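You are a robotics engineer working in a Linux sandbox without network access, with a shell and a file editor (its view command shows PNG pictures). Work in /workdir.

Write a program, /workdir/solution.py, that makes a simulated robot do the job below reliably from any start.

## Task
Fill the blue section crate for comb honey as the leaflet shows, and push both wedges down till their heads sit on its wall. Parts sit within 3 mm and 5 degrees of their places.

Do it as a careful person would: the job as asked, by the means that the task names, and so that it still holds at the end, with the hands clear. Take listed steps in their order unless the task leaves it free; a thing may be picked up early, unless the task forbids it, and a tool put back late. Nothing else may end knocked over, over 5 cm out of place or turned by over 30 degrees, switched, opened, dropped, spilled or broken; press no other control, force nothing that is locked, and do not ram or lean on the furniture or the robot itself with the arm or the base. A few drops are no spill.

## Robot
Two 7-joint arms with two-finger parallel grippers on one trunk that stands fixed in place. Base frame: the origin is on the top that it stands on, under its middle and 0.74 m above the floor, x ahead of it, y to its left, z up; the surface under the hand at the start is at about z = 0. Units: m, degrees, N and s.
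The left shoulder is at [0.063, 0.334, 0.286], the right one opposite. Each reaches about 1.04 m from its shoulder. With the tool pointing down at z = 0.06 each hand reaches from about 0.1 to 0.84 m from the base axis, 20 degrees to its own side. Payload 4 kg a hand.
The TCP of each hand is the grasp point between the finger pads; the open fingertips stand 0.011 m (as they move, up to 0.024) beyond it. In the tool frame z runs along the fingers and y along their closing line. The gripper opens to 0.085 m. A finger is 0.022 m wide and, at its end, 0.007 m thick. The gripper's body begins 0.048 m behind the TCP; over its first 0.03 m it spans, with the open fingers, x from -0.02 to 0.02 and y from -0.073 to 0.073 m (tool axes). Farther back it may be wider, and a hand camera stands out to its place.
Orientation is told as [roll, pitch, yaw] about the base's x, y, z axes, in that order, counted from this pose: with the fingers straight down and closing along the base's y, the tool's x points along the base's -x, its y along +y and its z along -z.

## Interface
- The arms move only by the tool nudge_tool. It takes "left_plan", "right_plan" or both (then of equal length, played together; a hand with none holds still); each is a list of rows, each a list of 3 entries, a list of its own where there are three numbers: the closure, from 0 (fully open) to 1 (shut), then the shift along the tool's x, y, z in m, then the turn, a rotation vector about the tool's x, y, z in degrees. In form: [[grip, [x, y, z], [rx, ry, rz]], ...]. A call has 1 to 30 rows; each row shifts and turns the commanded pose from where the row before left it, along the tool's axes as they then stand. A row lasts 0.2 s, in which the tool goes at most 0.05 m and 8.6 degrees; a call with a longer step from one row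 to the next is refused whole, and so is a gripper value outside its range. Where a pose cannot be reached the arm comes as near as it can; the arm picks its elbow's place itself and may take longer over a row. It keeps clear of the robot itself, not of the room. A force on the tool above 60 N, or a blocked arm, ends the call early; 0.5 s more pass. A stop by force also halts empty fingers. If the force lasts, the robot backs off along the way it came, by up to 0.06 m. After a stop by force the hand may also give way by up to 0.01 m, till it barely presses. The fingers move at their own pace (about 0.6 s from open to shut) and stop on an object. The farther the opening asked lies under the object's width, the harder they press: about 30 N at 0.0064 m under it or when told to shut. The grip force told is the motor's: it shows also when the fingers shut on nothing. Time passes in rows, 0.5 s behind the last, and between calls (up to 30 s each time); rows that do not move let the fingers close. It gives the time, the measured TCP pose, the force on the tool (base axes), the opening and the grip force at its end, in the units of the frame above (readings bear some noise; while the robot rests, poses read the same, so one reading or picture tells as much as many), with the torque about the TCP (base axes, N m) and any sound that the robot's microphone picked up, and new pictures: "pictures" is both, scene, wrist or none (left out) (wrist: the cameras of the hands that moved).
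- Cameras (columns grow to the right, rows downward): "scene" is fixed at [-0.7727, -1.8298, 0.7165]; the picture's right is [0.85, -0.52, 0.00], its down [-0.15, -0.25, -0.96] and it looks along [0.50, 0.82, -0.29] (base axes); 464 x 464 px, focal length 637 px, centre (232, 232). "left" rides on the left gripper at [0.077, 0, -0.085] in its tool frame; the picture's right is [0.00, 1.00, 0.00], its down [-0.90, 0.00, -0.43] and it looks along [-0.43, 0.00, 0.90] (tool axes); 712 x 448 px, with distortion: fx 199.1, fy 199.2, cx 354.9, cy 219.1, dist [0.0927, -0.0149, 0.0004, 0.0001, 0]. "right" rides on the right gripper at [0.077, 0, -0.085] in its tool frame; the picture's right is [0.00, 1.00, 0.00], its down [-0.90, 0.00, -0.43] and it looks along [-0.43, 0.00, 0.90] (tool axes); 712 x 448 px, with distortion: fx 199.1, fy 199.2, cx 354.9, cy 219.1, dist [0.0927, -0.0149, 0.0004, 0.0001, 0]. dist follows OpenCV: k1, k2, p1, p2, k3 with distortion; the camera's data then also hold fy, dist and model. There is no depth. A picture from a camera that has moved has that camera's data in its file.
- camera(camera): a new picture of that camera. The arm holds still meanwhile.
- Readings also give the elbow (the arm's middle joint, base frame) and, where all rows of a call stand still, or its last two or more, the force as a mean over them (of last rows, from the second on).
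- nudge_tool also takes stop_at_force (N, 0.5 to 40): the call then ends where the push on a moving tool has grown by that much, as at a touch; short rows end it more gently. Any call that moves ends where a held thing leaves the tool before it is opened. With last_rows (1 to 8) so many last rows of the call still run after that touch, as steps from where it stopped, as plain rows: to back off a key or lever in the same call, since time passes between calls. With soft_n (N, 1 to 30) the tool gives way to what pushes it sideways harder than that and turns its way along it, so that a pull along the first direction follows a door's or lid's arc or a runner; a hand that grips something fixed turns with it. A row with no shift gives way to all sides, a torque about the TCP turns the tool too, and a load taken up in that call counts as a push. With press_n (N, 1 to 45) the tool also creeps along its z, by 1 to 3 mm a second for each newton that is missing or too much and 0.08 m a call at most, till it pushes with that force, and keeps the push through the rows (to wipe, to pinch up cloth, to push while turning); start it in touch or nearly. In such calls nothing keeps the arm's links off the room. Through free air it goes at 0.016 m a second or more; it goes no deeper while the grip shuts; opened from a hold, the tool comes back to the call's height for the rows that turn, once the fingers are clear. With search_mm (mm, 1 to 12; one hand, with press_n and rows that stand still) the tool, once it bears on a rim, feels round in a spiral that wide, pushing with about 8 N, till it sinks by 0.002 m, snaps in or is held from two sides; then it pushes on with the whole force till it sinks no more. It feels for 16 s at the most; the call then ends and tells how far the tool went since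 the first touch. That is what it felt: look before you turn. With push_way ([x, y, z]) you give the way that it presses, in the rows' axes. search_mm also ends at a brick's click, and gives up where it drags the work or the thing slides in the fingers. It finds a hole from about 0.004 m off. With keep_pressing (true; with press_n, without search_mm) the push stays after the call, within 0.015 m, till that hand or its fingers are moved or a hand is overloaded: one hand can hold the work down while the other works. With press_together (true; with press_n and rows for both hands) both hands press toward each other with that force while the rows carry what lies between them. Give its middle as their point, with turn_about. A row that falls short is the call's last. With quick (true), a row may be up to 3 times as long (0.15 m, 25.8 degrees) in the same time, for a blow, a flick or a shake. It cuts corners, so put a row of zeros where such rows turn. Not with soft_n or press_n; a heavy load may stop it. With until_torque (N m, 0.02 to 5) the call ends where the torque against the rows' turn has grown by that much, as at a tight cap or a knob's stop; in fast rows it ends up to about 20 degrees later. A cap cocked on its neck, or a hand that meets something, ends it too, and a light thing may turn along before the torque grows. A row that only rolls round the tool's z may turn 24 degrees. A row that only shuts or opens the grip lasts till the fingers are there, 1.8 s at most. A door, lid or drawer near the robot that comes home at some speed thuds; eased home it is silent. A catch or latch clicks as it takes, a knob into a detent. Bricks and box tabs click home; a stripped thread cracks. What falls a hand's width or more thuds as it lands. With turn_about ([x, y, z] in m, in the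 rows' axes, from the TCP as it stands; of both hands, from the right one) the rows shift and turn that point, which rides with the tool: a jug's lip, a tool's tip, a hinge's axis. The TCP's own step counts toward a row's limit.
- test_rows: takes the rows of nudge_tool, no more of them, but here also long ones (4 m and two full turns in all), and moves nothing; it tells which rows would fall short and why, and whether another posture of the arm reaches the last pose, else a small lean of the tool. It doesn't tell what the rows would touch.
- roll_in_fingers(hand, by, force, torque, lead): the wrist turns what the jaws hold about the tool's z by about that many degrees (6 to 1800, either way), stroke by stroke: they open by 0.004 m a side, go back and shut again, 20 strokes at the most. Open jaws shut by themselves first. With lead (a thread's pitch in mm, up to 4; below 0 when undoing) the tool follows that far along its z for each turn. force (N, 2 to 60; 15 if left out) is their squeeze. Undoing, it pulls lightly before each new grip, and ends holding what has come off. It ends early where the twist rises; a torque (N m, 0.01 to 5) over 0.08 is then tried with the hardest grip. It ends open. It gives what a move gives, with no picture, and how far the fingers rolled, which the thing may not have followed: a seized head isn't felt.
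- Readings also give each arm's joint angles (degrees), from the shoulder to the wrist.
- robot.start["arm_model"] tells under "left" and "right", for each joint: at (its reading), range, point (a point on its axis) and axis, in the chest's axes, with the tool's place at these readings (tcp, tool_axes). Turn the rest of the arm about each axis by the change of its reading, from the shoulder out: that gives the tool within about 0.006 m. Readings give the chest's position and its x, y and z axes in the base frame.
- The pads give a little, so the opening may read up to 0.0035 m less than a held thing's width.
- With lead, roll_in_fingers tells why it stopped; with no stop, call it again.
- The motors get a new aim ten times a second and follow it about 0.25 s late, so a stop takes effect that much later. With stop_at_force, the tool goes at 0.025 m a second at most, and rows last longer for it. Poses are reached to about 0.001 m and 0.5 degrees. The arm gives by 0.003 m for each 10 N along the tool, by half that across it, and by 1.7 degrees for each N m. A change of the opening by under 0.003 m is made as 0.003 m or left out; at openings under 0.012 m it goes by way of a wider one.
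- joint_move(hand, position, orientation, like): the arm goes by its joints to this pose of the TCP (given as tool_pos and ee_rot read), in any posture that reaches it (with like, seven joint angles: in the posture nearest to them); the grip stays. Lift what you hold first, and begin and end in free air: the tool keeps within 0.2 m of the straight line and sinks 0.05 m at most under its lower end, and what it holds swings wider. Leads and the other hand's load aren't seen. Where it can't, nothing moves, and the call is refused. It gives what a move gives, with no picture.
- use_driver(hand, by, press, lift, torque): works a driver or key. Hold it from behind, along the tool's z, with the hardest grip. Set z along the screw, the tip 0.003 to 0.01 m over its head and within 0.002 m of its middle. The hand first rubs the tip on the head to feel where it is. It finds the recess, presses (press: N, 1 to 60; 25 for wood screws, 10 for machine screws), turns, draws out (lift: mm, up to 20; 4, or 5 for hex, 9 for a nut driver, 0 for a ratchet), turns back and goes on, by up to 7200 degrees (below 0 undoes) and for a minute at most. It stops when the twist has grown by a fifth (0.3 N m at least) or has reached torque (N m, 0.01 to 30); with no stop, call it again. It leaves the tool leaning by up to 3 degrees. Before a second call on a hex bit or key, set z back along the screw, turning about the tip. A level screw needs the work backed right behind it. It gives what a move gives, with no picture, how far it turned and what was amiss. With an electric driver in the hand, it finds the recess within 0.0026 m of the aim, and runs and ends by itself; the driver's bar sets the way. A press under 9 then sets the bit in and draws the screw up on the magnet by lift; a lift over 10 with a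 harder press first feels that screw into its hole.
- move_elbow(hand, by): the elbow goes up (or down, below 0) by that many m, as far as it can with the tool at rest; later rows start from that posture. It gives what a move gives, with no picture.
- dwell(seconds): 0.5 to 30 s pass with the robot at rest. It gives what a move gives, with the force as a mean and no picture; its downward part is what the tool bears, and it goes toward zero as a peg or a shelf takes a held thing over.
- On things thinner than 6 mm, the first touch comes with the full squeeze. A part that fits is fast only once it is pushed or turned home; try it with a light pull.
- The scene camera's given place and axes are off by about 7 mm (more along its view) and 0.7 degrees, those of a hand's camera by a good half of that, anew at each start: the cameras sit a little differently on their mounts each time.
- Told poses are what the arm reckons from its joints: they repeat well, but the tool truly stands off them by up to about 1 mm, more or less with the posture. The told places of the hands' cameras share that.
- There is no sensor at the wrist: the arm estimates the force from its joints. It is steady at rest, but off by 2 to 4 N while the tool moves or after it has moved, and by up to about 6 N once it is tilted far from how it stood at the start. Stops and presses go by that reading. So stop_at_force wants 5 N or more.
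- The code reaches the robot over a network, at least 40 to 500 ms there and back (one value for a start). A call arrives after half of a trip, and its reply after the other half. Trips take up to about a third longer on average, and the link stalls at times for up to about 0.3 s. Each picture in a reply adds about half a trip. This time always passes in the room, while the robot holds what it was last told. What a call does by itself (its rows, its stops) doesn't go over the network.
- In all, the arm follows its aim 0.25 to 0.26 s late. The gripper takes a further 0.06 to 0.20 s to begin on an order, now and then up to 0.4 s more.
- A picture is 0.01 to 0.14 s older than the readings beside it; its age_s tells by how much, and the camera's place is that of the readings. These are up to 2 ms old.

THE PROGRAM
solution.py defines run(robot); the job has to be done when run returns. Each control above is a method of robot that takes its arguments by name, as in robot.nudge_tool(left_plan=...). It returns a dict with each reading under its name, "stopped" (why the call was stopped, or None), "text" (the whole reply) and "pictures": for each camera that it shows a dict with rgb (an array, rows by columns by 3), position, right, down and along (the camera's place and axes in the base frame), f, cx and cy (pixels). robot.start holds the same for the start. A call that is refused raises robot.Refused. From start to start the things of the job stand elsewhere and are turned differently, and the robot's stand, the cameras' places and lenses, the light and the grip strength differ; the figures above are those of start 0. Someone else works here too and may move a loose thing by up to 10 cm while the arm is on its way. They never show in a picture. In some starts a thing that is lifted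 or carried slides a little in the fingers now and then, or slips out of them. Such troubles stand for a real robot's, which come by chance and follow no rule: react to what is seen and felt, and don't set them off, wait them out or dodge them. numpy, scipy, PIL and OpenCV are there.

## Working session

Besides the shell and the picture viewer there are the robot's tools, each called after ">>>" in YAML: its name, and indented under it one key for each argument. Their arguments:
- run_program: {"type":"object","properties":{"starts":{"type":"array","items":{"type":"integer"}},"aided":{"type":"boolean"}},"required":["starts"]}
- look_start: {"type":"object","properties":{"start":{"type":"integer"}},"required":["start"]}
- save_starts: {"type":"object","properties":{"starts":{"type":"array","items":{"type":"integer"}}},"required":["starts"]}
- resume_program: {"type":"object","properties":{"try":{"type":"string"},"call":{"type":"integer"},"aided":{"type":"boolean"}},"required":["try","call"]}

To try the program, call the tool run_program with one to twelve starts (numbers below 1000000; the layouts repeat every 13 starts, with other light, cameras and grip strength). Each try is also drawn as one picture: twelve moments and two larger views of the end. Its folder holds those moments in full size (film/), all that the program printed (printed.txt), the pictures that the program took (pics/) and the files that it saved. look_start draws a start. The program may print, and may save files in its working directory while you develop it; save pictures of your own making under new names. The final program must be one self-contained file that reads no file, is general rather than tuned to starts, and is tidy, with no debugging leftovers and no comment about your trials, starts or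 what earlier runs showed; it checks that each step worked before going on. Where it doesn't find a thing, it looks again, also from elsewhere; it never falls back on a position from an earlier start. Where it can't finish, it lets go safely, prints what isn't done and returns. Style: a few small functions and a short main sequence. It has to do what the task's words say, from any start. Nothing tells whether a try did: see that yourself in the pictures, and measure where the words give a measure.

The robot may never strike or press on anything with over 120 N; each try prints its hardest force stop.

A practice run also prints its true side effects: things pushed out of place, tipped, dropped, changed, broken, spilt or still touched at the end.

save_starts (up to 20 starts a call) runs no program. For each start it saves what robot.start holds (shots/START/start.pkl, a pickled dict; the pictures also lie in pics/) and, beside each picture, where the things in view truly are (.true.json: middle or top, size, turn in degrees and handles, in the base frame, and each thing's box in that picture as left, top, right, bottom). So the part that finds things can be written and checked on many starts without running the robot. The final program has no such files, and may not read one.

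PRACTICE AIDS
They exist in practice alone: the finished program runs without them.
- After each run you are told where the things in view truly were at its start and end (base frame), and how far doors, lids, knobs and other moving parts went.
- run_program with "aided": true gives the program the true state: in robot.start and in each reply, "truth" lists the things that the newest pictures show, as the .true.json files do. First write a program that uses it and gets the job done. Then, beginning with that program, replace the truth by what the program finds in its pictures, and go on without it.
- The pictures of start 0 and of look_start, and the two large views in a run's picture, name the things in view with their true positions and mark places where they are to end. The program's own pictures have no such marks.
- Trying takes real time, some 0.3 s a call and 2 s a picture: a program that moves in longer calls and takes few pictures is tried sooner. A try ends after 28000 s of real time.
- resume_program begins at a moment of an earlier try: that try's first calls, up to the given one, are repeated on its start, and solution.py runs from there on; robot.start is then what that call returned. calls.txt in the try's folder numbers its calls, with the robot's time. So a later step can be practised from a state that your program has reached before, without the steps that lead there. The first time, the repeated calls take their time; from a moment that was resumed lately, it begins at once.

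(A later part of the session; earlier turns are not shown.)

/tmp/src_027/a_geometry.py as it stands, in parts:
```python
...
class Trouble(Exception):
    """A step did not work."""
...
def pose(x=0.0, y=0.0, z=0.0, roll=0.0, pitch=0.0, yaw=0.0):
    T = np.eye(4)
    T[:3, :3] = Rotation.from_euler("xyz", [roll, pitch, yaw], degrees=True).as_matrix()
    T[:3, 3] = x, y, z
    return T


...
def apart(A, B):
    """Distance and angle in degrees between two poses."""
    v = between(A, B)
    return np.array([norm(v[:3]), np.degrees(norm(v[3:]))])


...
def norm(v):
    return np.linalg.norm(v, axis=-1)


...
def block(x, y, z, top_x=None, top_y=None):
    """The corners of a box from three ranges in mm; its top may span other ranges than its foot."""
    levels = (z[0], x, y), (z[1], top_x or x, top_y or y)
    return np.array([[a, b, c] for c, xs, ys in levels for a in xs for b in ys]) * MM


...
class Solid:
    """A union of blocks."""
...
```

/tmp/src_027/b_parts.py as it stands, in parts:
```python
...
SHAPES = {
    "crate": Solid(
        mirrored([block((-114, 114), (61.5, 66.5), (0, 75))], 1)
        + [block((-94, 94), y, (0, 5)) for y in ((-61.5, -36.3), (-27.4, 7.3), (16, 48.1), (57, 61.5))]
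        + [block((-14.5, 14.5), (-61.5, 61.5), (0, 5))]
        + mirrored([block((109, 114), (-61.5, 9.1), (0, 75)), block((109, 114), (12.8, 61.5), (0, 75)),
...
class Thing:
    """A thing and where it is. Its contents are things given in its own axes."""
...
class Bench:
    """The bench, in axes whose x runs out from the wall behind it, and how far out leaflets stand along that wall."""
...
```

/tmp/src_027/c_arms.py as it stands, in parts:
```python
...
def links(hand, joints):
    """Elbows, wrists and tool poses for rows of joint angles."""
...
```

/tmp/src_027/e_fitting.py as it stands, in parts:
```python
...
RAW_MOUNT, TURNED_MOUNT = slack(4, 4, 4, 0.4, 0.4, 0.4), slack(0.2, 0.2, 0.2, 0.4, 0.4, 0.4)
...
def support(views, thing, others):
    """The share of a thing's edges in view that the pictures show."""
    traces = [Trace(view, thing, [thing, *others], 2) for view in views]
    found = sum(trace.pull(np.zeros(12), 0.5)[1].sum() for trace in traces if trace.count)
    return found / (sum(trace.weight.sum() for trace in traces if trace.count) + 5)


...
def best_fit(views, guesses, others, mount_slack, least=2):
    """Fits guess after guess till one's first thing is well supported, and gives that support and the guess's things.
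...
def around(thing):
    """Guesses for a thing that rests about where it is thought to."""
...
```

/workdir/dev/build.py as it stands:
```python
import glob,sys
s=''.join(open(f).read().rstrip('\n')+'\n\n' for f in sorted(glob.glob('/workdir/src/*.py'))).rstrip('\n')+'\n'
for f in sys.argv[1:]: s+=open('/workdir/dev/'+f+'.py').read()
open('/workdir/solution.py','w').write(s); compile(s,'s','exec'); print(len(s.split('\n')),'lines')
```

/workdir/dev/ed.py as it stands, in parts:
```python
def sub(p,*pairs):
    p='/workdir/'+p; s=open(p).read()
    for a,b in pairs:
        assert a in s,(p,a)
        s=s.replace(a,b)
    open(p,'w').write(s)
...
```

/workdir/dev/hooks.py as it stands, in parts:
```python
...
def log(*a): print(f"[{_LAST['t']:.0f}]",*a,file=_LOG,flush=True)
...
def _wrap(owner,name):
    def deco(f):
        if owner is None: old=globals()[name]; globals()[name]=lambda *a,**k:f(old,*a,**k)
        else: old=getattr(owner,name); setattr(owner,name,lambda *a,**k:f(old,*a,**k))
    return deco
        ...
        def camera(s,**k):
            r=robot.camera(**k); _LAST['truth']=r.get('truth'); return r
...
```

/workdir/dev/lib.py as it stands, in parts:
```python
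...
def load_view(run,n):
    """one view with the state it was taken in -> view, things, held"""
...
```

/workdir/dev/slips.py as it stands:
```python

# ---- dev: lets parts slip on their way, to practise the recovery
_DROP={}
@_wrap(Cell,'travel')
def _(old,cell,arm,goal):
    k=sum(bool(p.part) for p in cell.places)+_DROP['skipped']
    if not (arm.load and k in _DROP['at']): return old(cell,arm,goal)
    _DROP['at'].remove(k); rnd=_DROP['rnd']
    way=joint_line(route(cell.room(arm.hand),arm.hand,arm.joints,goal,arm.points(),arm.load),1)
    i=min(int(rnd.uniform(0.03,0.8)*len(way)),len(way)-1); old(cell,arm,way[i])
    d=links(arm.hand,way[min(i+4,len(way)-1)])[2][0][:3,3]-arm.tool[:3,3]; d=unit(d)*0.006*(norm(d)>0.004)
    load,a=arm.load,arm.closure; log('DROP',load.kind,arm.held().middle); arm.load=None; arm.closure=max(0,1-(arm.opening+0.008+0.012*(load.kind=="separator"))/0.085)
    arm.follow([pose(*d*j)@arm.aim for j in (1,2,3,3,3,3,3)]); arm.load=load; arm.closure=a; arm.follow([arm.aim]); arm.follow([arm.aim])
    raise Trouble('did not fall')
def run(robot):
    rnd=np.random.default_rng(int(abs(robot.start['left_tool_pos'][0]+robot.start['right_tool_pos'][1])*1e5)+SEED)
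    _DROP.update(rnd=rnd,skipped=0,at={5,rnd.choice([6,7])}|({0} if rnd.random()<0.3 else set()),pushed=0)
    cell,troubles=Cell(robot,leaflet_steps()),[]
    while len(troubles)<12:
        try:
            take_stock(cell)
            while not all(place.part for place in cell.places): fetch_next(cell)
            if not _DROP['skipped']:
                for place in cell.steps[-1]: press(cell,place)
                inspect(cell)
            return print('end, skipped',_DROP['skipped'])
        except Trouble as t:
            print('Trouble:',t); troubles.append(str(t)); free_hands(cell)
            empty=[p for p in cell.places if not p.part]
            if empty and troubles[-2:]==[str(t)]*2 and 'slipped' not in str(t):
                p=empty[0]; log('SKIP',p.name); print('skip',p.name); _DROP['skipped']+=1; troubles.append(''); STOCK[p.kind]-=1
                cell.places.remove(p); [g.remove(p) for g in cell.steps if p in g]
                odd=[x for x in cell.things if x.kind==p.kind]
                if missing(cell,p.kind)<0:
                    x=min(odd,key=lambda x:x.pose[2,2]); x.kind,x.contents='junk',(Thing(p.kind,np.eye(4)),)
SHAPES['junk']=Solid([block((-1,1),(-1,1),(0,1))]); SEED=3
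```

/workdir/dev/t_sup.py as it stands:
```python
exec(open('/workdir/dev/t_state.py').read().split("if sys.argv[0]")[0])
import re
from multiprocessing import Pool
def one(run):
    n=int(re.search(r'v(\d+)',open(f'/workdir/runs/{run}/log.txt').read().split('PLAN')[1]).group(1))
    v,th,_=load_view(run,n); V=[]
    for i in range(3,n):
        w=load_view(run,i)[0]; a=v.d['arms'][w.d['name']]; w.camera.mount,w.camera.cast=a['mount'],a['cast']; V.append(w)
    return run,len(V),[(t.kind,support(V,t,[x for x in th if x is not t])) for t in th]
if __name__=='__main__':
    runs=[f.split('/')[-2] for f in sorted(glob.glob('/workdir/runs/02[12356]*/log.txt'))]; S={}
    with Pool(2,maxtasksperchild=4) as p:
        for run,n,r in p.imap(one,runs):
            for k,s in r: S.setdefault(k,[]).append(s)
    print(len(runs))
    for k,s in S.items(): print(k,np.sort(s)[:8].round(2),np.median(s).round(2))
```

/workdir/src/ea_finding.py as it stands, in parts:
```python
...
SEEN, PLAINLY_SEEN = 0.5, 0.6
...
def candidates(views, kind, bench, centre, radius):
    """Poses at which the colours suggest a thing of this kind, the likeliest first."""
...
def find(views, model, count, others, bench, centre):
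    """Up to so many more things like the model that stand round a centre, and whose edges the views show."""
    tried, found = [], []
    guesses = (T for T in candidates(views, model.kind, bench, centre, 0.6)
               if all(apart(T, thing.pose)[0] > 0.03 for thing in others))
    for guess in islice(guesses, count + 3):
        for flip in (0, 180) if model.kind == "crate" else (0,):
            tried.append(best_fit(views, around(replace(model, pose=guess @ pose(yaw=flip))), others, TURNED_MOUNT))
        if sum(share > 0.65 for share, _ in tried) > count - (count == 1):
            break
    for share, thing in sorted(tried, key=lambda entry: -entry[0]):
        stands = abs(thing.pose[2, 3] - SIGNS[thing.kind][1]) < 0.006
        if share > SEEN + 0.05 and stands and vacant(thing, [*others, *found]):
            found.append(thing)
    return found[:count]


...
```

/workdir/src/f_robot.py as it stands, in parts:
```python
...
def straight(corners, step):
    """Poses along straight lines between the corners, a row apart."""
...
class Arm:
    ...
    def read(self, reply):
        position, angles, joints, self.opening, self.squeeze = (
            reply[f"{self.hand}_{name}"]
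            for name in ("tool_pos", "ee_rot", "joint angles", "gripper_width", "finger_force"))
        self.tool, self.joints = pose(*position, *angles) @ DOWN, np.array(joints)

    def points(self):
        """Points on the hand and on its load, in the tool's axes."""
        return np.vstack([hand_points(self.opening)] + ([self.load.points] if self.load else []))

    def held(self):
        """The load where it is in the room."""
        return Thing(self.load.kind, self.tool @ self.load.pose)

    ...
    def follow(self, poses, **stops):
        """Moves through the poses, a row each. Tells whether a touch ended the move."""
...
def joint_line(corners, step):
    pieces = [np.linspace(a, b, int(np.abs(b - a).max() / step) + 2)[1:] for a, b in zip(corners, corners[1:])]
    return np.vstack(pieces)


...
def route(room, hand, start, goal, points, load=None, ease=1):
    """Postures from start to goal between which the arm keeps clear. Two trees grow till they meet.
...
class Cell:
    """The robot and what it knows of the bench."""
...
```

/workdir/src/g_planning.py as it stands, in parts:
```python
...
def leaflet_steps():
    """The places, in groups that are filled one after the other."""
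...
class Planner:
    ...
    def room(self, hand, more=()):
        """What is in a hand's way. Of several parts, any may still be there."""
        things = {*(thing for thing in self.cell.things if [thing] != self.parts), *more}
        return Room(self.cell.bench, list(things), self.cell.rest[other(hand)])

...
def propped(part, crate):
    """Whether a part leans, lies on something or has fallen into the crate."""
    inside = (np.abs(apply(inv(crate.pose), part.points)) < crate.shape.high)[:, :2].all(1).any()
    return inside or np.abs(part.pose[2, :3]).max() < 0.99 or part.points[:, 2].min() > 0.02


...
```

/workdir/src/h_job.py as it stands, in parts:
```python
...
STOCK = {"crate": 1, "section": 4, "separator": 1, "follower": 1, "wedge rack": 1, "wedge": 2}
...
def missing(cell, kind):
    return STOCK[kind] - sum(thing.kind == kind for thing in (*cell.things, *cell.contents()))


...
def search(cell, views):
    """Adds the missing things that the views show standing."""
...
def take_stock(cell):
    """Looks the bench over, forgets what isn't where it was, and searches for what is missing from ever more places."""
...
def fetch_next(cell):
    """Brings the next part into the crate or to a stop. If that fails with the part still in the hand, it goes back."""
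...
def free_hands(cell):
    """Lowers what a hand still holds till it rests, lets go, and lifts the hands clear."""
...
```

```bash
cd /workdir; cat > dev/t_sup2.py <<'EOF'
exec(open('/workdir/dev/t_sup.py').read().split("def one")[0])
def one(run):
    n=int(re.search(r'v(\d+)',open(f'/workdir/runs/{run}/log.txt').read().split('PLAN')[1]).group(1))
    v,th,_=load_view(run,n); V=[]; cams={}
    for i in range(3,n):
        w=load_view(run,i)[0]; a=v.d['arms'][w.d['name']]; w.camera=cams.setdefault(w.d['name'],w.camera); w.camera.mount,w.camera.cast=a['mount'],a['cast']; V.append(w)
    sep=next(t for t in th if t.kind=='separator'); cr=next(t for t in th if t.kind=='crate'); bench=Bench(*v.d['bench'])
    oth=[x for x in th if x.kind in('crate','section')]
    res=[best_fit(V[:9],around(Thing('separator',T)),oth,TURNED_MOUNT) for T in islice(candidates(V[:9],'separator',bench,cr.pose[:2,3],0.6),4)]
    return run,len(V),round(support(V,sep,[x for x in th if x is not sep]),2),round(support(V,cr,[x for x in th if x is not cr]),2),[(round(s,2),'T' if norm(t.middle-sep.middle)<0.006 else 'f') for s,t in res]
if __name__=='__main__':
    runs=[f.split('/')[-2] for f in sorted(glob.glob('/workdir/runs/02[12356]*/log.txt'))]
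    with Pool(2,maxtasksperchild=4) as p:
        for r in p.imap(one,runs):
            if r[1]>9 or r[2]<0.66 or r[3]<0.7 or r[4][0][0]<0.62 or any(s>0.4 and k=='f' for s,k in r[4]): print(*r,flush=True)
EOF
OMP_NUM_THREADS=1 timeout 570 python dev/t_sup2.py
```

```text
021_start196 9 0.74 0.79 [(np.float64(0.55), 'T'), (np.float64(0.28), 'f'), (np.float64(0.26), 'f'), (np.float64(0.28), 'f')]
021_start206 9 0.65 0.74 [(np.float64(0.65), 'T'), (np.float64(0.22), 'f'), (np.float64(0.24), 'f'), (np.float64(0.28), 'f')]
021_start207 9 0.73 0.78 [(np.float64(0.59), 'T'), (np.float64(0.23), 'f'), (np.float64(0.24), 'f'), (np.float64(0.21), 'f')]
022_start1006 9 0.75 0.8 [(np.float64(0.62), 'f'), (np.float64(0.27), 'f'), (np.float64(0.29), 'f'), (np.float64(0.28), 'f')]
022_start306 13 0.56 0.15 [(np.float64(0.49), 'T'), (np.float64(0.25), 'f'), (np.float64(0.23), 'f'), (np.float64(0.2), 'f')]
022_start309 13 0.59 0.73 [(np.float64(0.54), 'T'), (np.float64(0.14), 'f'), (np.float64(0.11), 'f'), (np.float64(0.1), 'f')]
022_start311 9 0.69 0.75 [(np.float64(0.58), 'T'), (np.float64(0.24), 'f'), (np.float64(0.19), 'f'), (np.float64(0.22), 'f')]
023_start14 13 0.68 0.78 [(np.float64(0.59), 'T'), (np.float64(0.26), 'f'), (np.float64(0.27), 'f'), (np.float64(0.29), 'f')]
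023_start21 9 0.62 0.72 [(np.float64(0.57), 'T'), (np.float64(0.19), 'f'), (np.float64(0.12), 'f'), (np.float64(0.13), 'f')]
023_start24 9 0.57 0.71 [(np.float64(0.58), 'T'), (np.float64(0.2), 'f'), (np.float64(0.17), 'f'), (np.float64(0.21), 'f')]
026_start404 13 0.65 0.76 [(np.float64(0.52), 'T'), (np.float64(0.26), 'f'), (np.float64(0.21), 'f'), (np.float64(0.22), 'f')]
026_start417 13 0.66 0.77 [(np.float64(0.46), 'T'), (np.float64(0.26), 'f'), (np.float64(0.2), 'f'), (np.float64(0.2), 'f')]
```

```bash
cd /workdir; grep -v "travel\|  feel" runs/022_start306/log.txt | head -24 | cut -c1-420; cat runs/022_start306/printed.txt
```

```text
[0] STOCK
[106]   stock: crate [ 0.451  0.285 -0.   ] -119 | section [ 0.136  0.226 -0.001] 137 | section [ 0.526  0.08  -0.001] 124 | section [ 0.366 -0.06  -0.001] 129 | section [ 0.609  0.194 -0.001] 104 | follower [0.679 0.493 0.009] 55 | wedge rack [ 0.727  0.319 -0.001] 66 | wedge [0.711 0.287 0.009] 66 | wedge [0.739 0.351 0.009] 65 | separator [0.72  0.464 0.009] 55 | board rack [0.7   0.479 0.   ] 55
[106] MOVED ['crate'] [-0.081  0.01   0.   ]
[106] PLAN the separator [0.    0.011 0.013] w3 left effort 3.6 part [0.72  0.464 0.009] grasp [-0.06   0.     0.071] z [ 0.  0. -1.] x [-1.  0.  0.] real 160 cpu 24 MB 350
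[115]   grip 14.0 -> 13.4 0.1N
[124]   v16 sep 0.71 moved -0.1 0.2 0.5 -0.0 -0.0 0.2
[124]   v16 sep 0.72 moved -3.5 0.3 0.1 -0.0 -0.0 0.2
[130]   v17 sep 0.75 moved -0.1 -0.2 1.3 0.0 0.0 0.1
[130]   v17 sep 0.75 moved 0.0 -0.2 0.3 0.0 0.0 0.1
[133]   grip -5.0 -> 2.9 21.1N
[142]   STOP left stopped (left hand): the held thing left the tool; the commanded pose is now the measured one tool [0.391 0.225 0.202] F [-0.6  1.  -0.3] w 0.0
[142]   TEXT stopped (left hand): the held thing left the tool; the commanded pose is now the measured one
[142] TROUBLE the separator slipped out
[143]   grip 5.0 -> 6.1 0.0N
[149] STOCK
[248] FALLEN separator v30 [0.426 0.244 0.051] up [-0.376  0.926  0.04 ] low 0.0047
[248]   stock: section [ 0.136  0.226 -0.001] 137 | section [ 0.526  0.08  -0.001] 124 | section [ 0.365 -0.06  -0.001] 128 | section [ 0.609  0.194 -0.001] 104 | follower [0.679 0.493 0.009] 55 | wedge rack [ 0.726  0.318 -0.001] 66 | wedge [0.71  0.287 0.009] 65 | wedge [0.739 0.351 0.009] 65 | board rack [ 0.699  0.479 -0.001] 55 | crate [ 0.451  0.285 -0.001] -119 | separator [0.395 0.265 0.05 ] 55 TILT 88
[248] PLAN a stop [0.357 0.128 0.109] w74 left effort 7.6 part [0.395 0.265 0.05 ] grasp [-0.055  0.015  0.037] z [ 0.342 -0.94  -0.   ] x [0.94  0.342 0.   ] real 433 cpu 116 MB 361
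[280]   grip 85.0 -> 85.1 0.1N
[286]   v31 sep 0.82 moved -0.4 0.2 -0.0 -0.0 0.0 -0.1
[286]   v31 sep 0.82 moved -0.4 0.1 -0.1 -0.0 0.0 -0.1
[291]   v32 sep 0.82 moved 0.1 -0.2 0.1 0.0 -0.0 0.0
[291]   v32 sep 0.82 moved 0.0 -0.1 0.1 0.0 -0.0 0.0
[295]   grip 66.0 -> 73.9 26.8N
/workdir/runs/022_start306
Trouble: the separator slipped out
Trouble: the wedge isn't where it was
The crate is filled and wedged.
```

```bash
cd /workdir; python - <<'EOF'
exec(open('dev/ed.py').read())
sub('src/ea_finding.py',('''    tried, found = [], []
    guesses''','''    tried, found = [], []
    least = SEEN - 0.05 if model.kind == "separator" else SEEN + 0.05  # Its slots hardly show from afar.
    guesses'''),("if share > SEEN + 0.05 and stands","if share > least and stands"))
open('dev/slips.py','w').write('''
# ---- dev: lets parts slip on their way, to practise the recovery
_DROP={}
@_wrap(Cell,'travel')
def _(old,cell,arm,goal):
    k=sum(bool(p.part) for p in cell.places)+_DROP['skipped']
    if not (arm.load and k in _DROP['at']): return old(cell,arm,goal)
    _DROP['at'].remove(k); rnd=_DROP['rnd']
    way=joint_line(route(cell.room(arm.hand),arm.hand,arm.joints,goal,arm.points(),arm.load),1)
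    i=min(int(rnd.uniform(0.0,0.75)*len(way)),len(way)-1); old(cell,arm,way[i])
    rows=[arm.aim]
    for T in links(arm.hand,way[i:])[2]:
        if len(rows)<6 and (apart(rows[-1],T)>(0.028,5)).any(): rows+=straight([rows[-1],T],0.045)
    rows=(rows[1:]+[rows[-1]]*8)[:8]
    load,a=arm.load,arm.closure; log('DROP',load.kind,arm.held().middle); arm.load=None; arm.closure=max(0,1-(arm.opening+0.008+0.012*(load.kind=="separator"))/0.085)
    arm.follow(rows); arm.load=load; arm.closure=a; arm.follow([arm.aim]); arm.follow([arm.aim])
    raise Trouble('did not fall')
def run(robot):
    rnd=np.random.default_rng(int(abs(robot.start['left_tool_pos'][0]+robot.start['right_tool_pos'][1])*1e5)+SEED)
    _DROP.update(rnd=rnd,skipped=0,at=AT(rnd)); last=max(_DROP['at'])
    cell,troubles=Cell(robot,leaflet_steps()),[]
    while len(troubles)<12:
        try:
            take_stock(cell)
            while sum(bool(p.part) for p in cell.places)+_DROP['skipped']<=last or any(propped(t,cell.crate) or t.pose[2,2]<0.9 for t in cell.things if t.kind=='section'): fetch_next(cell)
            return print('end, skipped',_DROP['skipped'])
        except Trouble as t:
            print('Trouble:',t); troubles.append((str(t),len(cell.tries))); free_hands(cell)
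            empty=[p for p in cell.places if not p.part]
            if empty and troubles[-2:]==[troubles[-1]]*2:
                p=empty[0]; log('SKIP',p.name); print('skip',p.name); _DROP['skipped']+=1; troubles.append(''); STOCK[p.kind]-=1
                if p.kind!='separator': return
                cell.places.remove(p); [g.remove(p) for g in cell.steps if p in g]
                odd=[x for x in cell.things if x.kind==p.kind]
                if missing(cell,p.kind)<0:
                    x=min(odd,key=lambda x:x.pose[2,2]); x.kind,x.contents='junk',(Thing(p.kind,np.eye(4)),)
SHAPES['junk']=Solid([block((-1,1),(-1,1),(0,1))]); SEED=4
AT=lambda rnd:{0,int(rnd.integers(1,5))}
''')
EOF
python dev/build.py hooks; python dev/lint.py | grep -v "^_\|shadows" | head -5; OMP_NUM_THREADS=1 timeout 560 python dev/t_plan.py 2>&1 | cut -c1-170
```

```text
1923 lines
unused top ['run', '_sys', '_']
unused methods []
unused attrs set()
turned undefined {'angles'}
tumbles long 30
0 r9/20[32,0.5] r13/20[28,0.7] l9/20[36,0.4] r5/0[37,0.6] l4/10[28,0.5] r6/10[31,0.7] r10/20[31,0.5] r4/10[28,1.0] Pr0 Pr0 52s
1 l5/0(z17,t4)[29,0.6] l15/40(z17,t5)[-] l12/30(z16,t6)[37,0.7] l11/20[30,0.9] r3/0[30,0.7] l2/0[28,0.8] l11/0(z17,t3)[29,0.8] l3/0[29,0.8] Pr0 Pl0 107s
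2 l6/10[28,0.4] l8/30[28,0.8] l3/10[30,0.7] r5/30[25,0.5] l3/0[31,0.7] l3/0[28,0.8] l2/10[27,1.0] l0/0[30,0.9] Pl0 Pl0 37s
3 l5/0[35,0.5] r15/40[26,0.8] r8/30[31,1.0] l7/30[26,0.8] r6/0[29,0.7] l3/10[30,0.7] r3/10[29,0.9] l0/0[31,0.9] Pl15 Pl0 38s
4 l7/0[36,0.4] r10/30[31,1.0] r8/30[25,0.9] r5/0[27,0.6] l4/10[26,0.8] l3/10[25,0.5] r3/10[28,1.0] l0/0[30,0.9] Pr0 Pl0 43s
5 l3/0[32,0.6] l1/0[29,0.8] l1/0[29,0.8] l3/0[28,0.8] l2/0[28,0.8] l1/0[23,0.8] l0/0(z16,t0)[27,1.0] l0/0[28,0.9] Pl0 Pl0 15s
6 l3/0[37,0.5] r6/0[28,0.8] r2/0[29,0.8] r6/10[32,0.8] l4/0[30,0.6] r1/0[31,0.8] l5/0[33,1.0] l5/0(z17,t0)[34,0.9] Pl0 Pl0 31s
7 l3/0[27,0.8] l1/0[33,0.8] l1/0[33,0.8] r8/30[26,0.9] l3/0[28,0.8] l3/0[27,0.8] l3/10[27,0.9] l2/0[28,1.0] Pl0 Pl0 33s
8 l3/0[28,0.5] l12/20[29,0.8] l5/20[30,0.8] r7/30[27,0.8] l3/0[32,0.8] l2/0[28,0.8] l2/20[27,1.0] l0/0[27,1.0] Pl0 Pl0 29s
9 l3/0[38,0.7] r6/30[28,0.9] r2/10[30,0.9] r19/30[30,0.9] l7/40[29,1.0] l3/0[27,1.0] l4/20[27,0.8] l1/0[26,0.8] Pl0 Pl0 34s
10 l4/10[27,0.8] l7/30[39,1.0] l5/20[28,0.9] l12/20[34,1.0] l3/0[29,1.0] l2/0[27,0.8] l2/0[32,0.8] l1/0[36,0.7] Pl0 Pl0 35s
11 l8/20[27,0.6] r7/20[30,0.4] r2/10[31,0.8] r5/0[32,0.8] r2/0[34,0.7] l5/0[28,0.8] l2/10[27,1.0] l1/0[30,0.9] Pr0 Pl0 38s
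12 r3/0(z17,t1)[35,1.0] r5/30[32,1.0] r4/20[28,1.0] r11/30[34,0.9] r7/20[30,0.9] r3/10[24,1.0] r6/30[27,0.7] r1/0[27,0.5] Pr0 Pr15 49s
```

```bash
cd /workdir; python dev/build.py hooks slips
```

```text
1961 lines
```

>>> run_program:
  starts: [26,27,28,30,31,32,34,35,36,37]
  aided: true

```text
start 26: the program ran to its end; ended at 815 s after 427 calls; force stops 0; side effects: none; picture: runs/028_start26/film.png
truly, at the start (base frame, m): section crate middle [0.216, -0.371, 0.038], turned 90.0 degrees; slotted separator middle [0.238, -0.698, 0.047], turned -80.0 degrees; honey section middle [0.01, -0.211, 0.054], turned -78.0 degrees; honey section middle [0.192, -0.138, 0.054], turned -95.0 degrees; honey section middle [0.284, -0.156, 0.054], turned -74.0 degrees; follower board middle [0.287, -0.689, 0.078], turned -80.0 degrees; wedge middle [0.123, -0.543, 0.051], turned -93.0 degrees; wedge middle [0.118, -0.612, 0.051], turned -93.0 degrees; wedge rack middle [0.119, -0.577, 0.03], turned -93.0 degrees; board rack middle [0.263, -0.693, 0.021], turned -80.0 degrees; yellow fittings box lid flap middle [0.165, -1.015, 0.002], turned to 0.0 degrees (shut 90.0, open 0.0); yellow fittings box left lid wing middle [0.064, -1.102, 0.002], turned to 0.0 degrees (shut 90.0, open 0.0); yellow fittings box lid middle [0.165, -1.105, 0.002], turned to 0.0 degrees (shut 90.0, open 0.0); section crate leaflet middle [0.483, -0.357, 0.133], turned -82.0 degrees; yellow fittings box right lid wing middle [0.265, -1.103, 0.002], turned to 0.0 degrees (shut 90.0, open 0.0)
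truly, at the end (base frame, m): section crate middle [0.216, -0.372, 0.038], turned 91.0 degrees; slotted separator middle [0.205, -0.372, 0.051], turned 91.0 degrees; honey section middle [0.179, -0.428, 0.059], turned 91.0 degrees; honey section middle [0.178, -0.318, 0.059], turned -89.0 degrees; honey section middle [0.23, -0.319, 0.059], turned -89.0 degrees; honey section middle [0.232, -0.427, 0.059], turned -89.0 degrees; follower board middle [0.288, -0.689, 0.078], turned -80.0 degrees; wedge middle [0.123, -0.543, 0.051], turned -93.0 degrees; wedge middle [0.118, -0.612, 0.051], turned -93.0 degrees; section crate leaflet middle [0.483, -0.357, 0.133], turned -82.0 degrees; wedge rack middle [0.119, -0.577, 0.03], turned -93.0 degrees; board rack middle [0.263, -0.693, 0.021], turned -80.0 degrees
truly, parts that move: yellow fittings box lid flap turns from 90 (shut) to 0 (open) degrees: 0 at the start, 0 to 0 on the way, 0 at the end; yellow fittings box left lid wing turns from 90 (shut) to 0 (open) degrees: 0 at the start, 0 to 0 on the way, 0 at the end; yellow fittings box lid turns from 90 (shut) to 0 (open) degrees: 0 at the start, 0 to 0 on the way, 0 at the end; yellow fittings box right lid wing turns from 90 (shut) to 0 (open) degrees: 0 at the start, 0 to 0 on the way, 0 at the end
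Trouble: the separator slipped out
Trouble: the section slipped out
end, skipped 0

start 27: the program ran to its end; ended at 1048 s after 407 calls; force stops 0; side effects: none; picture: runs/028_start27/film.png
truly, at the start (base frame, m): section crate middle [0.162, 0.058, 0.038], turned -90.0 degrees; slotted separator middle [0.18, -0.211, 0.047], turned -74.0 degrees; honey section middle [0.217, 0.392, 0.054], turned 63.0 degrees; honey section middle [0.04, 0.224, 0.054], turned -6.0 degrees; honey section middle [0.23, 0.269, 0.054], turned 8.0 degrees; honey section middle [-0.001, 0.095, 0.054], turned -6.0 degrees; follower board middle [0.229, -0.198, 0.078], turned -74.0 degrees; wedge middle [0.028, -0.147, 0.051], turned -112.0 degrees; wedge middle [0.002, -0.212, 0.051], turned -112.0 degrees; section crate leaflet middle [0.424, 0.104, 0.133], turned -85.0 degrees; board rack middle [0.205, -0.204, 0.021], turned -74.0 degrees
truly, at the end (base frame, m): section crate middle [0.162, 0.058, 0.038], turned -90.0 degrees; slotted separator middle [0.185, 0.049, 0.077], turned -144.0 degrees; honey section middle [0.217, 0.392, 0.054], turned 63.0 degrees; honey section middle [0.041, 0.225, 0.054], turned -7.0 degrees; honey section middle [0.23, 0.269, 0.054], turned 8.0 degrees; honey section middle [-0.001, 0.095, 0.054], turned -6.0 degrees; follower board middle [0.229, -0.198, 0.078], turned -74.0 degrees; wedge middle [0.028, -0.147, 0.051], turned -112.0 degrees; wedge middle [0.002, -0.212, 0.051], turned -112.0 degrees; section crate leaflet middle [0.424, 0.104, 0.133], turned -85.0 degrees; wedge rack middle [0.013, -0.179, 0.03], turned -112.0 degrees; board rack middle [0.204, -0.205, 0.021], turned -74.0 degrees
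truly, parts that move: yellow fittings box left lid wing turns from 90 (shut) to 0 (open) degrees: 0 at the start, 0 to 0 on the way, 0 at the end; yellow fittings box lid turns from 90 (shut) to 0 (open) degrees: 0 at the start, 0 to 0 on the way, 0 at the end; yellow fittings box lid flap turns from 90 (shut) to 0 (open) degrees: 0 at the start, 0 to 0 on the way, 0 at the end; yellow fittings box back wall turns from 90 (shut) to 0 (open) degrees: -0 at the start, -0 to -0 on the way, -0 at the end; yellow fittings box left back ear turns from 90 (shut) to 0 (open) degrees: 0 at the start, 0 to 0 on the way, 0 at the end; yellow fittings box right lid wing turns from 90 (shut) to 0 (open) degrees: 0 at the start, 0 to 0 on the way, 0 at the end; yellow fittings box right back ear turns from 90 (shut) to 0 (open) degrees: 0 at the start, 0 to 0 on the way, 0 at the end
Trouble: the separator slipped out
Trouble: no hand can take the separator
Trouble: no hand can take the separator
skip the separator
Trouble: the crate isn't where it was
Trouble: the crate isn't where it was
Trouble: the crate isn't where it was
Trouble: no free way for the right arm
Trouble: no free way for the right arm
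skip a section of the back row

start 28: the program ran to its end; ended at 993 s after 454 calls; force stops 0; side effects: none; picture: runs/028_start28/film.png
truly, at the start (base frame, m): section crate middle [0.215, 0.462, 0.038], turned 91.0 degrees; slotted separator middle [0.178, 0.804, 0.047], turned 86.0 degrees; honey section middle [0.344, 0.485, 0.054], turned -107.0 degrees; honey section middle [0.35, 0.272, 0.054], turned -47.0 degrees; honey section middle [0.196, 0.231, 0.054], turned 89.0 degrees; honey section middle [0.054, 0.167, 0.054], turned -30.0 degrees; follower board middle [0.128, 0.807, 0.078], turned 86.0 degrees; wedge middle [0.366, 0.649, 0.051], turned 86.0 degrees; wedge middle [0.371, 0.718, 0.051], turned 86.0 degrees; scrap tray middle [0.275, -0.105, 0.015], turned 90.0 degrees; wedge rack middle [0.371, 0.683, 0.03], turned 86.0 degrees
truly, at the end (base frame, m): section crate middle [0.214, 0.46, 0.038], turned 90.0 degrees; slotted separator middle [0.203, 0.461, 0.051], turned -90.0 degrees; honey section middle [0.178, 0.515, 0.059], turned -90.0 degrees; honey section middle [0.23, 0.515, 0.059], turned -90.0 degrees; honey section middle [0.331, 0.072, 0.054], turned -170.0 degrees; honey section middle [0.177, 0.405, 0.059], turned 90.0 degrees; follower board middle [0.128, 0.807, 0.078], turned 86.0 degrees; wedge middle [0.366, 0.649, 0.051], turned 86.0 degrees; wedge middle [0.371, 0.718, 0.051], turned 86.0 degrees; scrap tray middle [0.275, -0.105, 0.015], turned 90.0 degrees
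truly, parts that move: yellow fittings box lid flap turns from 90 (shut) to 0 (open) degrees: 0 at the start, 0 to 0 on the way, 0 at the end; yellow fittings box right lid wing turns from 90 (shut) to 0 (open) degrees: 0 at the start, 0 to 0 on the way, 0 at the end; yellow fittings box lid turns from 90 (shut) to 0 (open) degrees: 0 at the start, 0 to 0 on the way, 0 at the end; yellow fittings box left lid wing turns from 90 (shut) to 0 (open) degrees: 0 at the start, 0 to 0 on the way, 0 at the end
Trouble: the separator slipped out
Trouble: the section slipped out
end, skipped 0

start 30: the program ran to its end; ended at 1209 s after 554 calls; force stops 0; side effects: none; picture: runs/028_start30/film.png
truly, at the start (base frame, m): section crate middle [0.207, -0.338, 0.038], turned 93.0 degrees; slotted separator middle [0.18, -0.062, 0.047], turned 71.0 degrees; honey section middle [0.372, -0.55, 0.054], turned 75.0 degrees; honey section middle [0.362, -0.285, 0.054], turned -43.0 degrees; honey section middle [0.21, -0.562, 0.054], turned 3.0 degrees; honey section middle [0.067, -0.468, 0.054], turned 73.0 degrees; follower board middle [0.132, -0.046, 0.078], turned 71.0 degrees; wedge middle [0.319, -0.106, 0.051], turned 58.0 degrees; wedge middle [0.355, -0.046, 0.051], turned 58.0 degrees; wedge rack middle [0.339, -0.077, 0.03], turned 58.0 degrees; scrap tray middle [0.275, -0.905, 0.015], turned 90.0 degrees
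truly, at the end (base frame, m): section crate middle [0.208, -0.338, 0.038], turned 93.0 degrees; slotted separator middle [0.197, -0.339, 0.051], turned -87.0 degrees; honey section middle [0.283, -0.685, 0.054], turned -81.0 degrees; honey section middle [0.22, -0.282, 0.059], turned -87.0 degrees; honey section middle [0.168, -0.285, 0.059], turned 93.0 degrees; honey section middle [0.174, -0.393, 0.059], turned 93.0 degrees; follower board middle [0.132, -0.046, 0.078], turned 71.0 degrees; wedge middle [0.355, -0.046, 0.051], turned 58.0 degrees; scrap tray middle [0.275, -0.905, 0.015], turned 90.0 degrees; wedge rack middle [0.339, -0.077, 0.03], turned 58.0 degrees; section crate leaflet middle [-0.109, -0.33, 0.133], turned 88.0 degrees
truly, parts that move: yellow fittings box left back ear turns from 90 (shut) to 0 (open) degrees: 0 at the start, 0 to 0 on the way, 0 at the end; yellow fittings box left side turns from 90 (shut) to 0 (open) degrees: 0 at the start, 0 to 0 on the way, 0 at the end; yellow fittings box left lid wing turns from 90 (shut) to 0 (open) degrees: 0 at the start, 0 to 0 on the way, 0 at the end; yellow fittings box back wall turns from 90 (shut) to 0 (open) degrees: -0 at the start, -0 to -0 on the way, -0 at the end; yellow fittings box lid turns from 90 (shut) to 0 (open) degrees: 0 at the start, 0 to 0 on the way, 0 at the end; yellow fittings box right back ear turns from 90 (shut) to 0 (open) degrees: 0 at the start, 0 to 0 on the way, 0 at the end; yellow fittings box right lid wing turns from 90 (shut) to 0 (open) degrees: 0 at the start, 0 to 0 on the way, 0 at the end; yellow fittings box right side turns from 90 (shut) to 0 (open) degrees: 0 at the start, 0 to 0 on the way, 0 at the end
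Trouble: the separator slipped out
Trouble: the section slipped out
Trouble: the section slipped out
Trouble: the section slipped out
end, skipped 0

start 31: the program ran to its end; ended at 446 s after 271 calls; force stops 0; side effects: none; picture: runs/028_start31/film.png
truly, at the start (base frame, m): section crate middle [0.587, 0.178, 0.038], turned 44.0 degrees; slotted separator middle [0.628, 0.498, 0.047], turned 59.0 degrees; honey section middle [0.418, -0.05, 0.054], turned 71.0 degrees; honey section middle [0.351, 0.063, 0.054], turned -137.0 degrees; honey section middle [0.385, 0.25, 0.054], turned 70.0 degrees; honey section middle [0.508, 0.347, 0.054], turned 131.0 degrees; follower board middle [0.585, 0.523, 0.078], turned 59.0 degrees; wedge middle [0.635, 0.372, 0.051], turned 30.0 degrees; wedge middle [0.696, 0.408, 0.051], turned 30.0 degrees; section crate leaflet middle [0.332, 0.579, 0.133], turned 47.0 degrees; board rack middle [0.606, 0.51, 0.021], turned 59.0 degrees; wedge rack middle [0.667, 0.388, 0.03], turned 30.0 degrees
truly, at the end (base frame, m): section crate middle [0.586, 0.177, 0.038], turned 44.0 degrees; slotted separator middle [0.579, 0.185, 0.051], turned 44.0 degrees; honey section middle [0.425, -0.055, 0.054], turned 64.0 degrees; honey section middle [0.6, 0.241, 0.059], turned 133.0 degrees; honey section middle [0.521, 0.166, 0.059], turned 44.0 degrees; honey section middle [0.505, 0.349, 0.054], turned 130.0 degrees; follower board middle [0.585, 0.523, 0.078], turned 59.0 degrees; wedge middle [0.635, 0.372, 0.051], turned 30.0 degrees; wedge middle [0.696, 0.408, 0.051], turned 30.0 degrees; wedge rack middle [0.667, 0.388, 0.03], turned 30.0 degrees; board rack middle [0.606, 0.51, 0.021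], turned 59.0 degrees; section crate leaflet middle [0.332, 0.579, 0.133], turned 47.0 degrees
truly, parts that move: yellow fittings box lid flap turns from 90 (shut) to 0 (open) degrees: 0 at the start, 0 to 0 on the way, 0 at the end; yellow fittings box lid turns from 90 (shut) to 0 (open) degrees: 0 at the start, 0 to 0 on the way, 0 at the end
Trouble: the separator slipped out
Trouble: the section slipped out
end, skipped 0

start 32: the program ran to its end; ended at 748 s after 353 calls; force stops 0; side effects: none; picture: runs/028_start32/film.png
truly, at the start (base frame, m): section crate middle [0.267, 0.078, 0.038], turned 112.0 degrees; slotted separator middle [0.261, -0.186, 0.047], turned -105.0 degrees; honey section middle [0.087, 0.209, 0.054], turned 35.0 degrees; honey section middle [0.062, 0.108, 0.054], turned -170.0 degrees; honey section middle [0.191, 0.349, 0.054], turned -53.0 degrees; honey section middle [0.323, 0.332, 0.054], turned -155.0 degrees; follower board middle [0.309, -0.199, 0.078], turned -105.0 degrees; wedge middle [0.105, 0.013, 0.051], turned -96.0 degrees; wedge middle [0.099, -0.057, 0.051], turned -96.0 degrees; section crate leaflet middle [0.52, 0.054, 0.133], turned -89.0 degrees; board rack middle [0.285, -0.193, 0.021], turned -105.0 degrees; wedge rack middle [0.1, -0.022, 0.03], turned -96.0 degrees
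truly, at the end (base frame, m): section crate middle [0.268, 0.077, 0.038], turned 112.0 degrees; slotted separator middle [0.259, 0.073, 0.051], turned 112.0 degrees; honey section middle [0.255, 0.013, 0.059], turned -68.0 degrees; honey section middle [0.214, 0.114, 0.059], turned 22.0 degrees; honey section middle [0.191, 0.349, 0.054], turned -53.0 degrees; honey section middle [0.323, 0.332, 0.054], turned -155.0 degrees; follower board middle [0.309, -0.199, 0.078], turned -105.0 degrees; wedge middle [0.105, 0.013, 0.051], turned -95.0 degrees; wedge middle [0.099, -0.057, 0.051], turned -95.0 degrees; wedge rack middle [0.1, -0.022, 0.03], turned -96.0 degrees; section crate leaflet middle [0.52, 0.054, 0.133], turned -89.0 degrees; board rack middle [0.285, -0.193, 0.021], turned -105.0 degrees
truly, parts that move: yellow fittings box right lid wing turns from 90 (shut) to 0 (open) degrees: 0 at the start, 0 to 0 on the way, 0 at the end; yellow fittings box lid flap turns from 90 (shut) to 0 (open) degrees: 0 at the start, 0 to 0 on the way, 0 at the end; yellow fittings box lid turns from 90 (shut) to 0 (open) degrees: 0 at the start, 0 to 0 on the way, 0 at the end; yellow fittings box left lid wing turns from 90 (shut) to 0 (open) degrees: 0 at the start, 0 to 0 on the way, 0 at the end; yellow fittings box left back ear turns from 90 (shut) to 0 (open) degrees: 0 at the start, 0 to 0 on the way, 0 at the end; yellow fittings box back wall turns from 90 (shut) to 0 (open) degrees: -0 at the start, -0 to -0 on the way, -0 at the end; yellow fittings box left side turns from 90 (shut) to 0 (open) degrees: 0 at the start, 0 to 0 on the way, 0 at the end; yellow fittings box right back ear turns from 90 (shut) to 0 (open) degrees: 0 at the start, 0 to 0 on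 the way, 0 at the end
Trouble: the separator slipped out
Trouble: the section slipped out
end, skipped 0

start 34: the program ran to its end; ended at 643 s after 357 calls; force stops 0; side effects: none; picture: runs/028_start34/film.png
truly, at the start (base frame, m): section crate middle [0.167, 0.547, 0.038], turned 86.0 degrees; slotted separator middle [0.137, 0.801, 0.047], turned 90.0 degrees; honey section middle [0.326, 0.46, 0.054], turned -67.0 degrees; honey section middle [0.255, 0.283, 0.054], turned 81.0 degrees; honey section middle [0.013, 0.204, 0.054], turned 90.0 degrees; honey section middle [0.009, 0.49, 0.054], turned 91.0 degrees; follower board middle [0.087, 0.801, 0.078], turned 90.0 degrees; wedge middle [0.339, 0.685, 0.051], turned 90.0 degrees; wedge middle [0.34, 0.755, 0.051], turned 90.0 degrees; board rack middle [0.112, 0.801, 0.021], turned 90.0 degrees; wedge rack middle [0.341, 0.72, 0.03], turned 90.0 degrees; scrap tray middle [0.225, -0.055, 0.015], turned 90.0 degrees; section crate leaflet middle [-0.159, 0.593, 0.133], turned 88.0 degrees
truly, at the end (base frame, m): section crate middle [0.167, 0.548, 0.038], turned 85.0 degrees; slotted separator middle [0.156, 0.549, 0.051], turned 85.0 degrees; honey section middle [0.326, 0.46, 0.054], turned -67.0 degrees; honey section middle [0.255, 0.283, 0.054], turned 81.0 degrees; honey section middle [0.135, 0.606, 0.059], turned -95.0 degrees; honey section middle [0.126, 0.497, 0.059], turned 176.0 degrees; follower board middle [0.086, 0.801, 0.078], turned 91.0 degrees; wedge middle [0.339, 0.685, 0.051], turned 90.0 degrees; wedge middle [0.34, 0.755, 0.051], turned 90.0 degrees; section crate leaflet middle [-0.159, 0.593, 0.133], turned 88.0 degrees; board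 rack middle [0.112, 0.801, 0.021], turned 91.0 degrees; wedge rack middle [0.341, 0.72, 0.03], turned 90.0 degrees
truly, parts that move: yellow fittings box lid flap turns from 90 (shut) to 0 (open) degrees: 0 at the start, 0 to 0 on the way, 0 at the end; yellow fittings box lid turns from 90 (shut) to 0 (open) degrees: 0 at the start, 0 to 0 on the way, 0 at the end
Trouble: the separator slipped out
Trouble: the section slipped out
end, skipped 0

start 35: the program ran to its end; ended at 873 s after 434 calls; force stops 0; side effects: none; picture: runs/028_start35/film.png
truly, at the start (base frame, m): section crate middle [0.248, -0.282, 0.038], turned -173.0 degrees; slotted separator middle [0.168, -0.041, 0.047], turned 87.0 degrees; honey section middle [0.363, -0.463, 0.054], turned 96.0 degrees; honey section middle [0.069, -0.461, 0.054], turned 45.0 degrees; honey section middle [0.269, -0.461, 0.054], turned 69.0 degrees; honey section middle [0.083, -0.575, 0.054], turned 160.0 degrees; follower board middle [0.118, -0.038, 0.078], turned 87.0 degrees; wedge middle [0.282, -0.138, 0.051], turned 100.0 degrees; wedge middle [0.27, -0.069, 0.051], turned 100.0 degrees; wedge rack middle [0.278, -0.104, 0.03], turned 100.0 degrees
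truly, at the end (base frame, m): section crate middle [0.247, -0.28, 0.038], turned -174.0 degrees; slotted separator middle [0.248, -0.29, 0.051], turned -174.0 degrees; honey section middle [0.363, -0.463, 0.054], turned 96.0 degrees; honey section middle [0.069, -0.461, 0.054], turned 45.0 degrees; honey section middle [0.196, -0.321, 0.059], turned -175.0 degrees; honey section middle [0.119, -0.568, 0.054], turned 169.0 degrees; follower board middle [0.118, -0.038, 0.078], turned 87.0 degrees; wedge middle [0.282, -0.138, 0.051], turned 99.0 degrees; wedge middle [0.272, -0.069, 0.051], turned 99.0 degrees; wedge rack middle [0.279, -0.103, 0.03], turned 99.0 degrees; board rack middle [0.143, -0.039, 0.021], turned 87.0 degrees; section crate leaflet middle [-0.115, -0.384, 0.133], turned 85.0 degrees
truly, parts that move: yellow fittings box left back ear turns from 90 (shut) to 0 (open) degrees: 0 at the start, 0 to 0 on the way, 0 at the end; yellow fittings box left side turns from 90 (shut) to 0 (open) degrees: 0 at the start, 0 to 0 on the way, 0 at the end; yellow fittings box left lid wing turns from 90 (shut) to 0 (open) degrees: 0 at the start, 0 to 0 on the way, 0 at the end; yellow fittings box back wall turns from 90 (shut) to 0 (open) degrees: -0 at the start, -0 to -0 on the way, -0 at the end; yellow fittings box lid turns from 90 (shut) to 0 (open) degrees: 0 at the start, 0 to 0 on the way, 0 at the end; yellow fittings box right side turns from 90 (shut) to 0 (open) degrees: 0 at the start, 0 to 0 on the way, 0 at the end; yellow fittings box right front ear turns from 90 (shut) to 0 (open) degrees: -0 at the start, -0 to -0 on the way, -0 at the end; yellow fittings box right back ear turns from 90 (shut) to 0 (open) degrees: 0 at the start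, 0 to 0 on the way, 0 at the end
Trouble: the separator slipped out
Trouble: the separator slipped out
Trouble: the separator slipped out
Trouble: the section slipped out
end, skipped 0

start 36: the program ran to its end; ended at 798 s after 427 calls; force stops 0; side effects: none; picture: runs/028_start36/film.png
truly, at the start (base frame, m): section crate middle [0.197, 0.516, 0.038], turned 176.0 degrees; slotted separator middle [0.113, 0.74, 0.047], turned 112.0 degrees; honey section middle [0.338, 0.195, 0.054], turned 90.0 degrees; honey section middle [0.161, 0.224, 0.054], turned 98.0 degrees; honey section middle [0.22, 0.379, 0.054], turned 19.0 degrees; honey section middle [0.028, 0.215, 0.054], turned -141.0 degrees; follower board middle [0.067, 0.722, 0.078], turned 112.0 degrees; wedge middle [0.264, 0.685, 0.051], turned 106.0 degrees; wedge middle [0.244, 0.752, 0.051], turned 106.0 degrees; wedge rack middle [0.256, 0.719, 0.03], turned 106.0 degrees
truly, at the end (base frame, m): section crate middle [0.197, 0.516, 0.038], turned 176.0 degrees; slotted separator middle [0.234, 0.623, 0.007], turned 177.0 degrees; honey section middle [0.252, 0.526, 0.059], turned 177.0 degrees; honey section middle [0.139, 0.483, 0.059], turned 176.0 degrees; honey section middle [0.249, 0.474, 0.059], turned -4.0 degrees; honey section middle [0.143, 0.534, 0.059], turned -4.0 degrees; follower board middle [0.066, 0.722, 0.078], turned 111.0 degrees; wedge middle [0.263, 0.684, 0.051], turned 106.0 degrees; wedge middle [0.244, 0.752, 0.051], turned 106.0 degrees; wedge rack middle [0.256, 0.719, 0.03], turned 106.0 degrees; board rack middle [0.09, 0.731, 0.021], turned 111.0 degrees; section crate leaflet middle [-0.155, 0.403, 0.133], turned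 94.0 degrees
truly, parts that move: yellow fittings box lid flap turns from 90 (shut) to 0 (open) degrees: 0 at the start, 0 to 0 on the way, 0 at the end
Trouble: the separator slipped out
Trouble: no hand can take the separator
Trouble: no hand can take the separator
skip the separator
Trouble: the section slipped out
end, skipped 1

start 37: the program ran to its end; ended at 1069 s after 556 calls; force stops 0; side effects: none; picture: runs/028_start37/film.png
truly, at the start (base frame, m): section crate middle [0.223, 0.246, 0.038], turned 87.0 degrees; slotted separator middle [0.238, 0.569, 0.047], turned 105.0 degrees; honey section middle [0.396, 0.171, 0.054], turned 99.0 degrees; honey section middle [0.229, 0.026, 0.054], turned 105.0 degrees; honey section middle [0.389, 0.331, 0.054], turned 22.0 degrees; honey section middle [0.077, 0.192, 0.054], turned -54.0 degrees; follower board middle [0.19, 0.556, 0.078], turned 105.0 degrees; wedge middle [0.344, 0.434, 0.051], turned 89.0 degrees; wedge middle [0.345, 0.504, 0.051], turned 89.0 degrees; wedge rack middle [0.347, 0.469, 0.03], turned 89.0 degrees; board rack middle [0.214, 0.563, 0.021], turned 105.0 degrees
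truly, at the end (base frame, m): section crate middle [0.223, 0.247, 0.038], turned 87.0 degrees; slotted separator middle [0.307, 0.501, 0.015], turned 88.0 degrees; honey section middle [0.396, 0.171, 0.054], turned 99.0 degrees; honey section middle [0.184, 0.194, 0.059], turned 87.0 degrees; honey section middle [0.189, 0.304, 0.059], turned 87.0 degrees; honey section middle [0.241, 0.3, 0.059], turned -93.0 degrees; follower board middle [0.182, 0.558, 0.078], turned 102.0 degrees; wedge middle [0.352, 0.434, 0.051], turned 88.0 degrees; wedge middle [0.354, 0.504, 0.051], turned 88.0 degrees; board rack middle [0.206, 0.563, 0.021], turned 102.0 degrees; wedge rack middle [0.356, 0.469, 0.03], turned 88.0 degrees; section crate leaflet middle [-0.103, 0.283, 0.133], turned 88.0 degrees
truly, parts that move: yellow fittings box lid flap turns from 90 (shut) to 0 (open) degrees: 0 at the start, 0 to 0 on the way, 0 at the end
Trouble: the separator slipped out
Trouble: the separator isn't where it was
Trouble: the separator isn't where it was
Trouble: the separator isn't where it was
Trouble: the hand got no hold of the separator
Trouble: no hand can take the separator
Trouble: no hand can take the separator
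skip the separator
Trouble: the section slipped out
end, skipped 1
```

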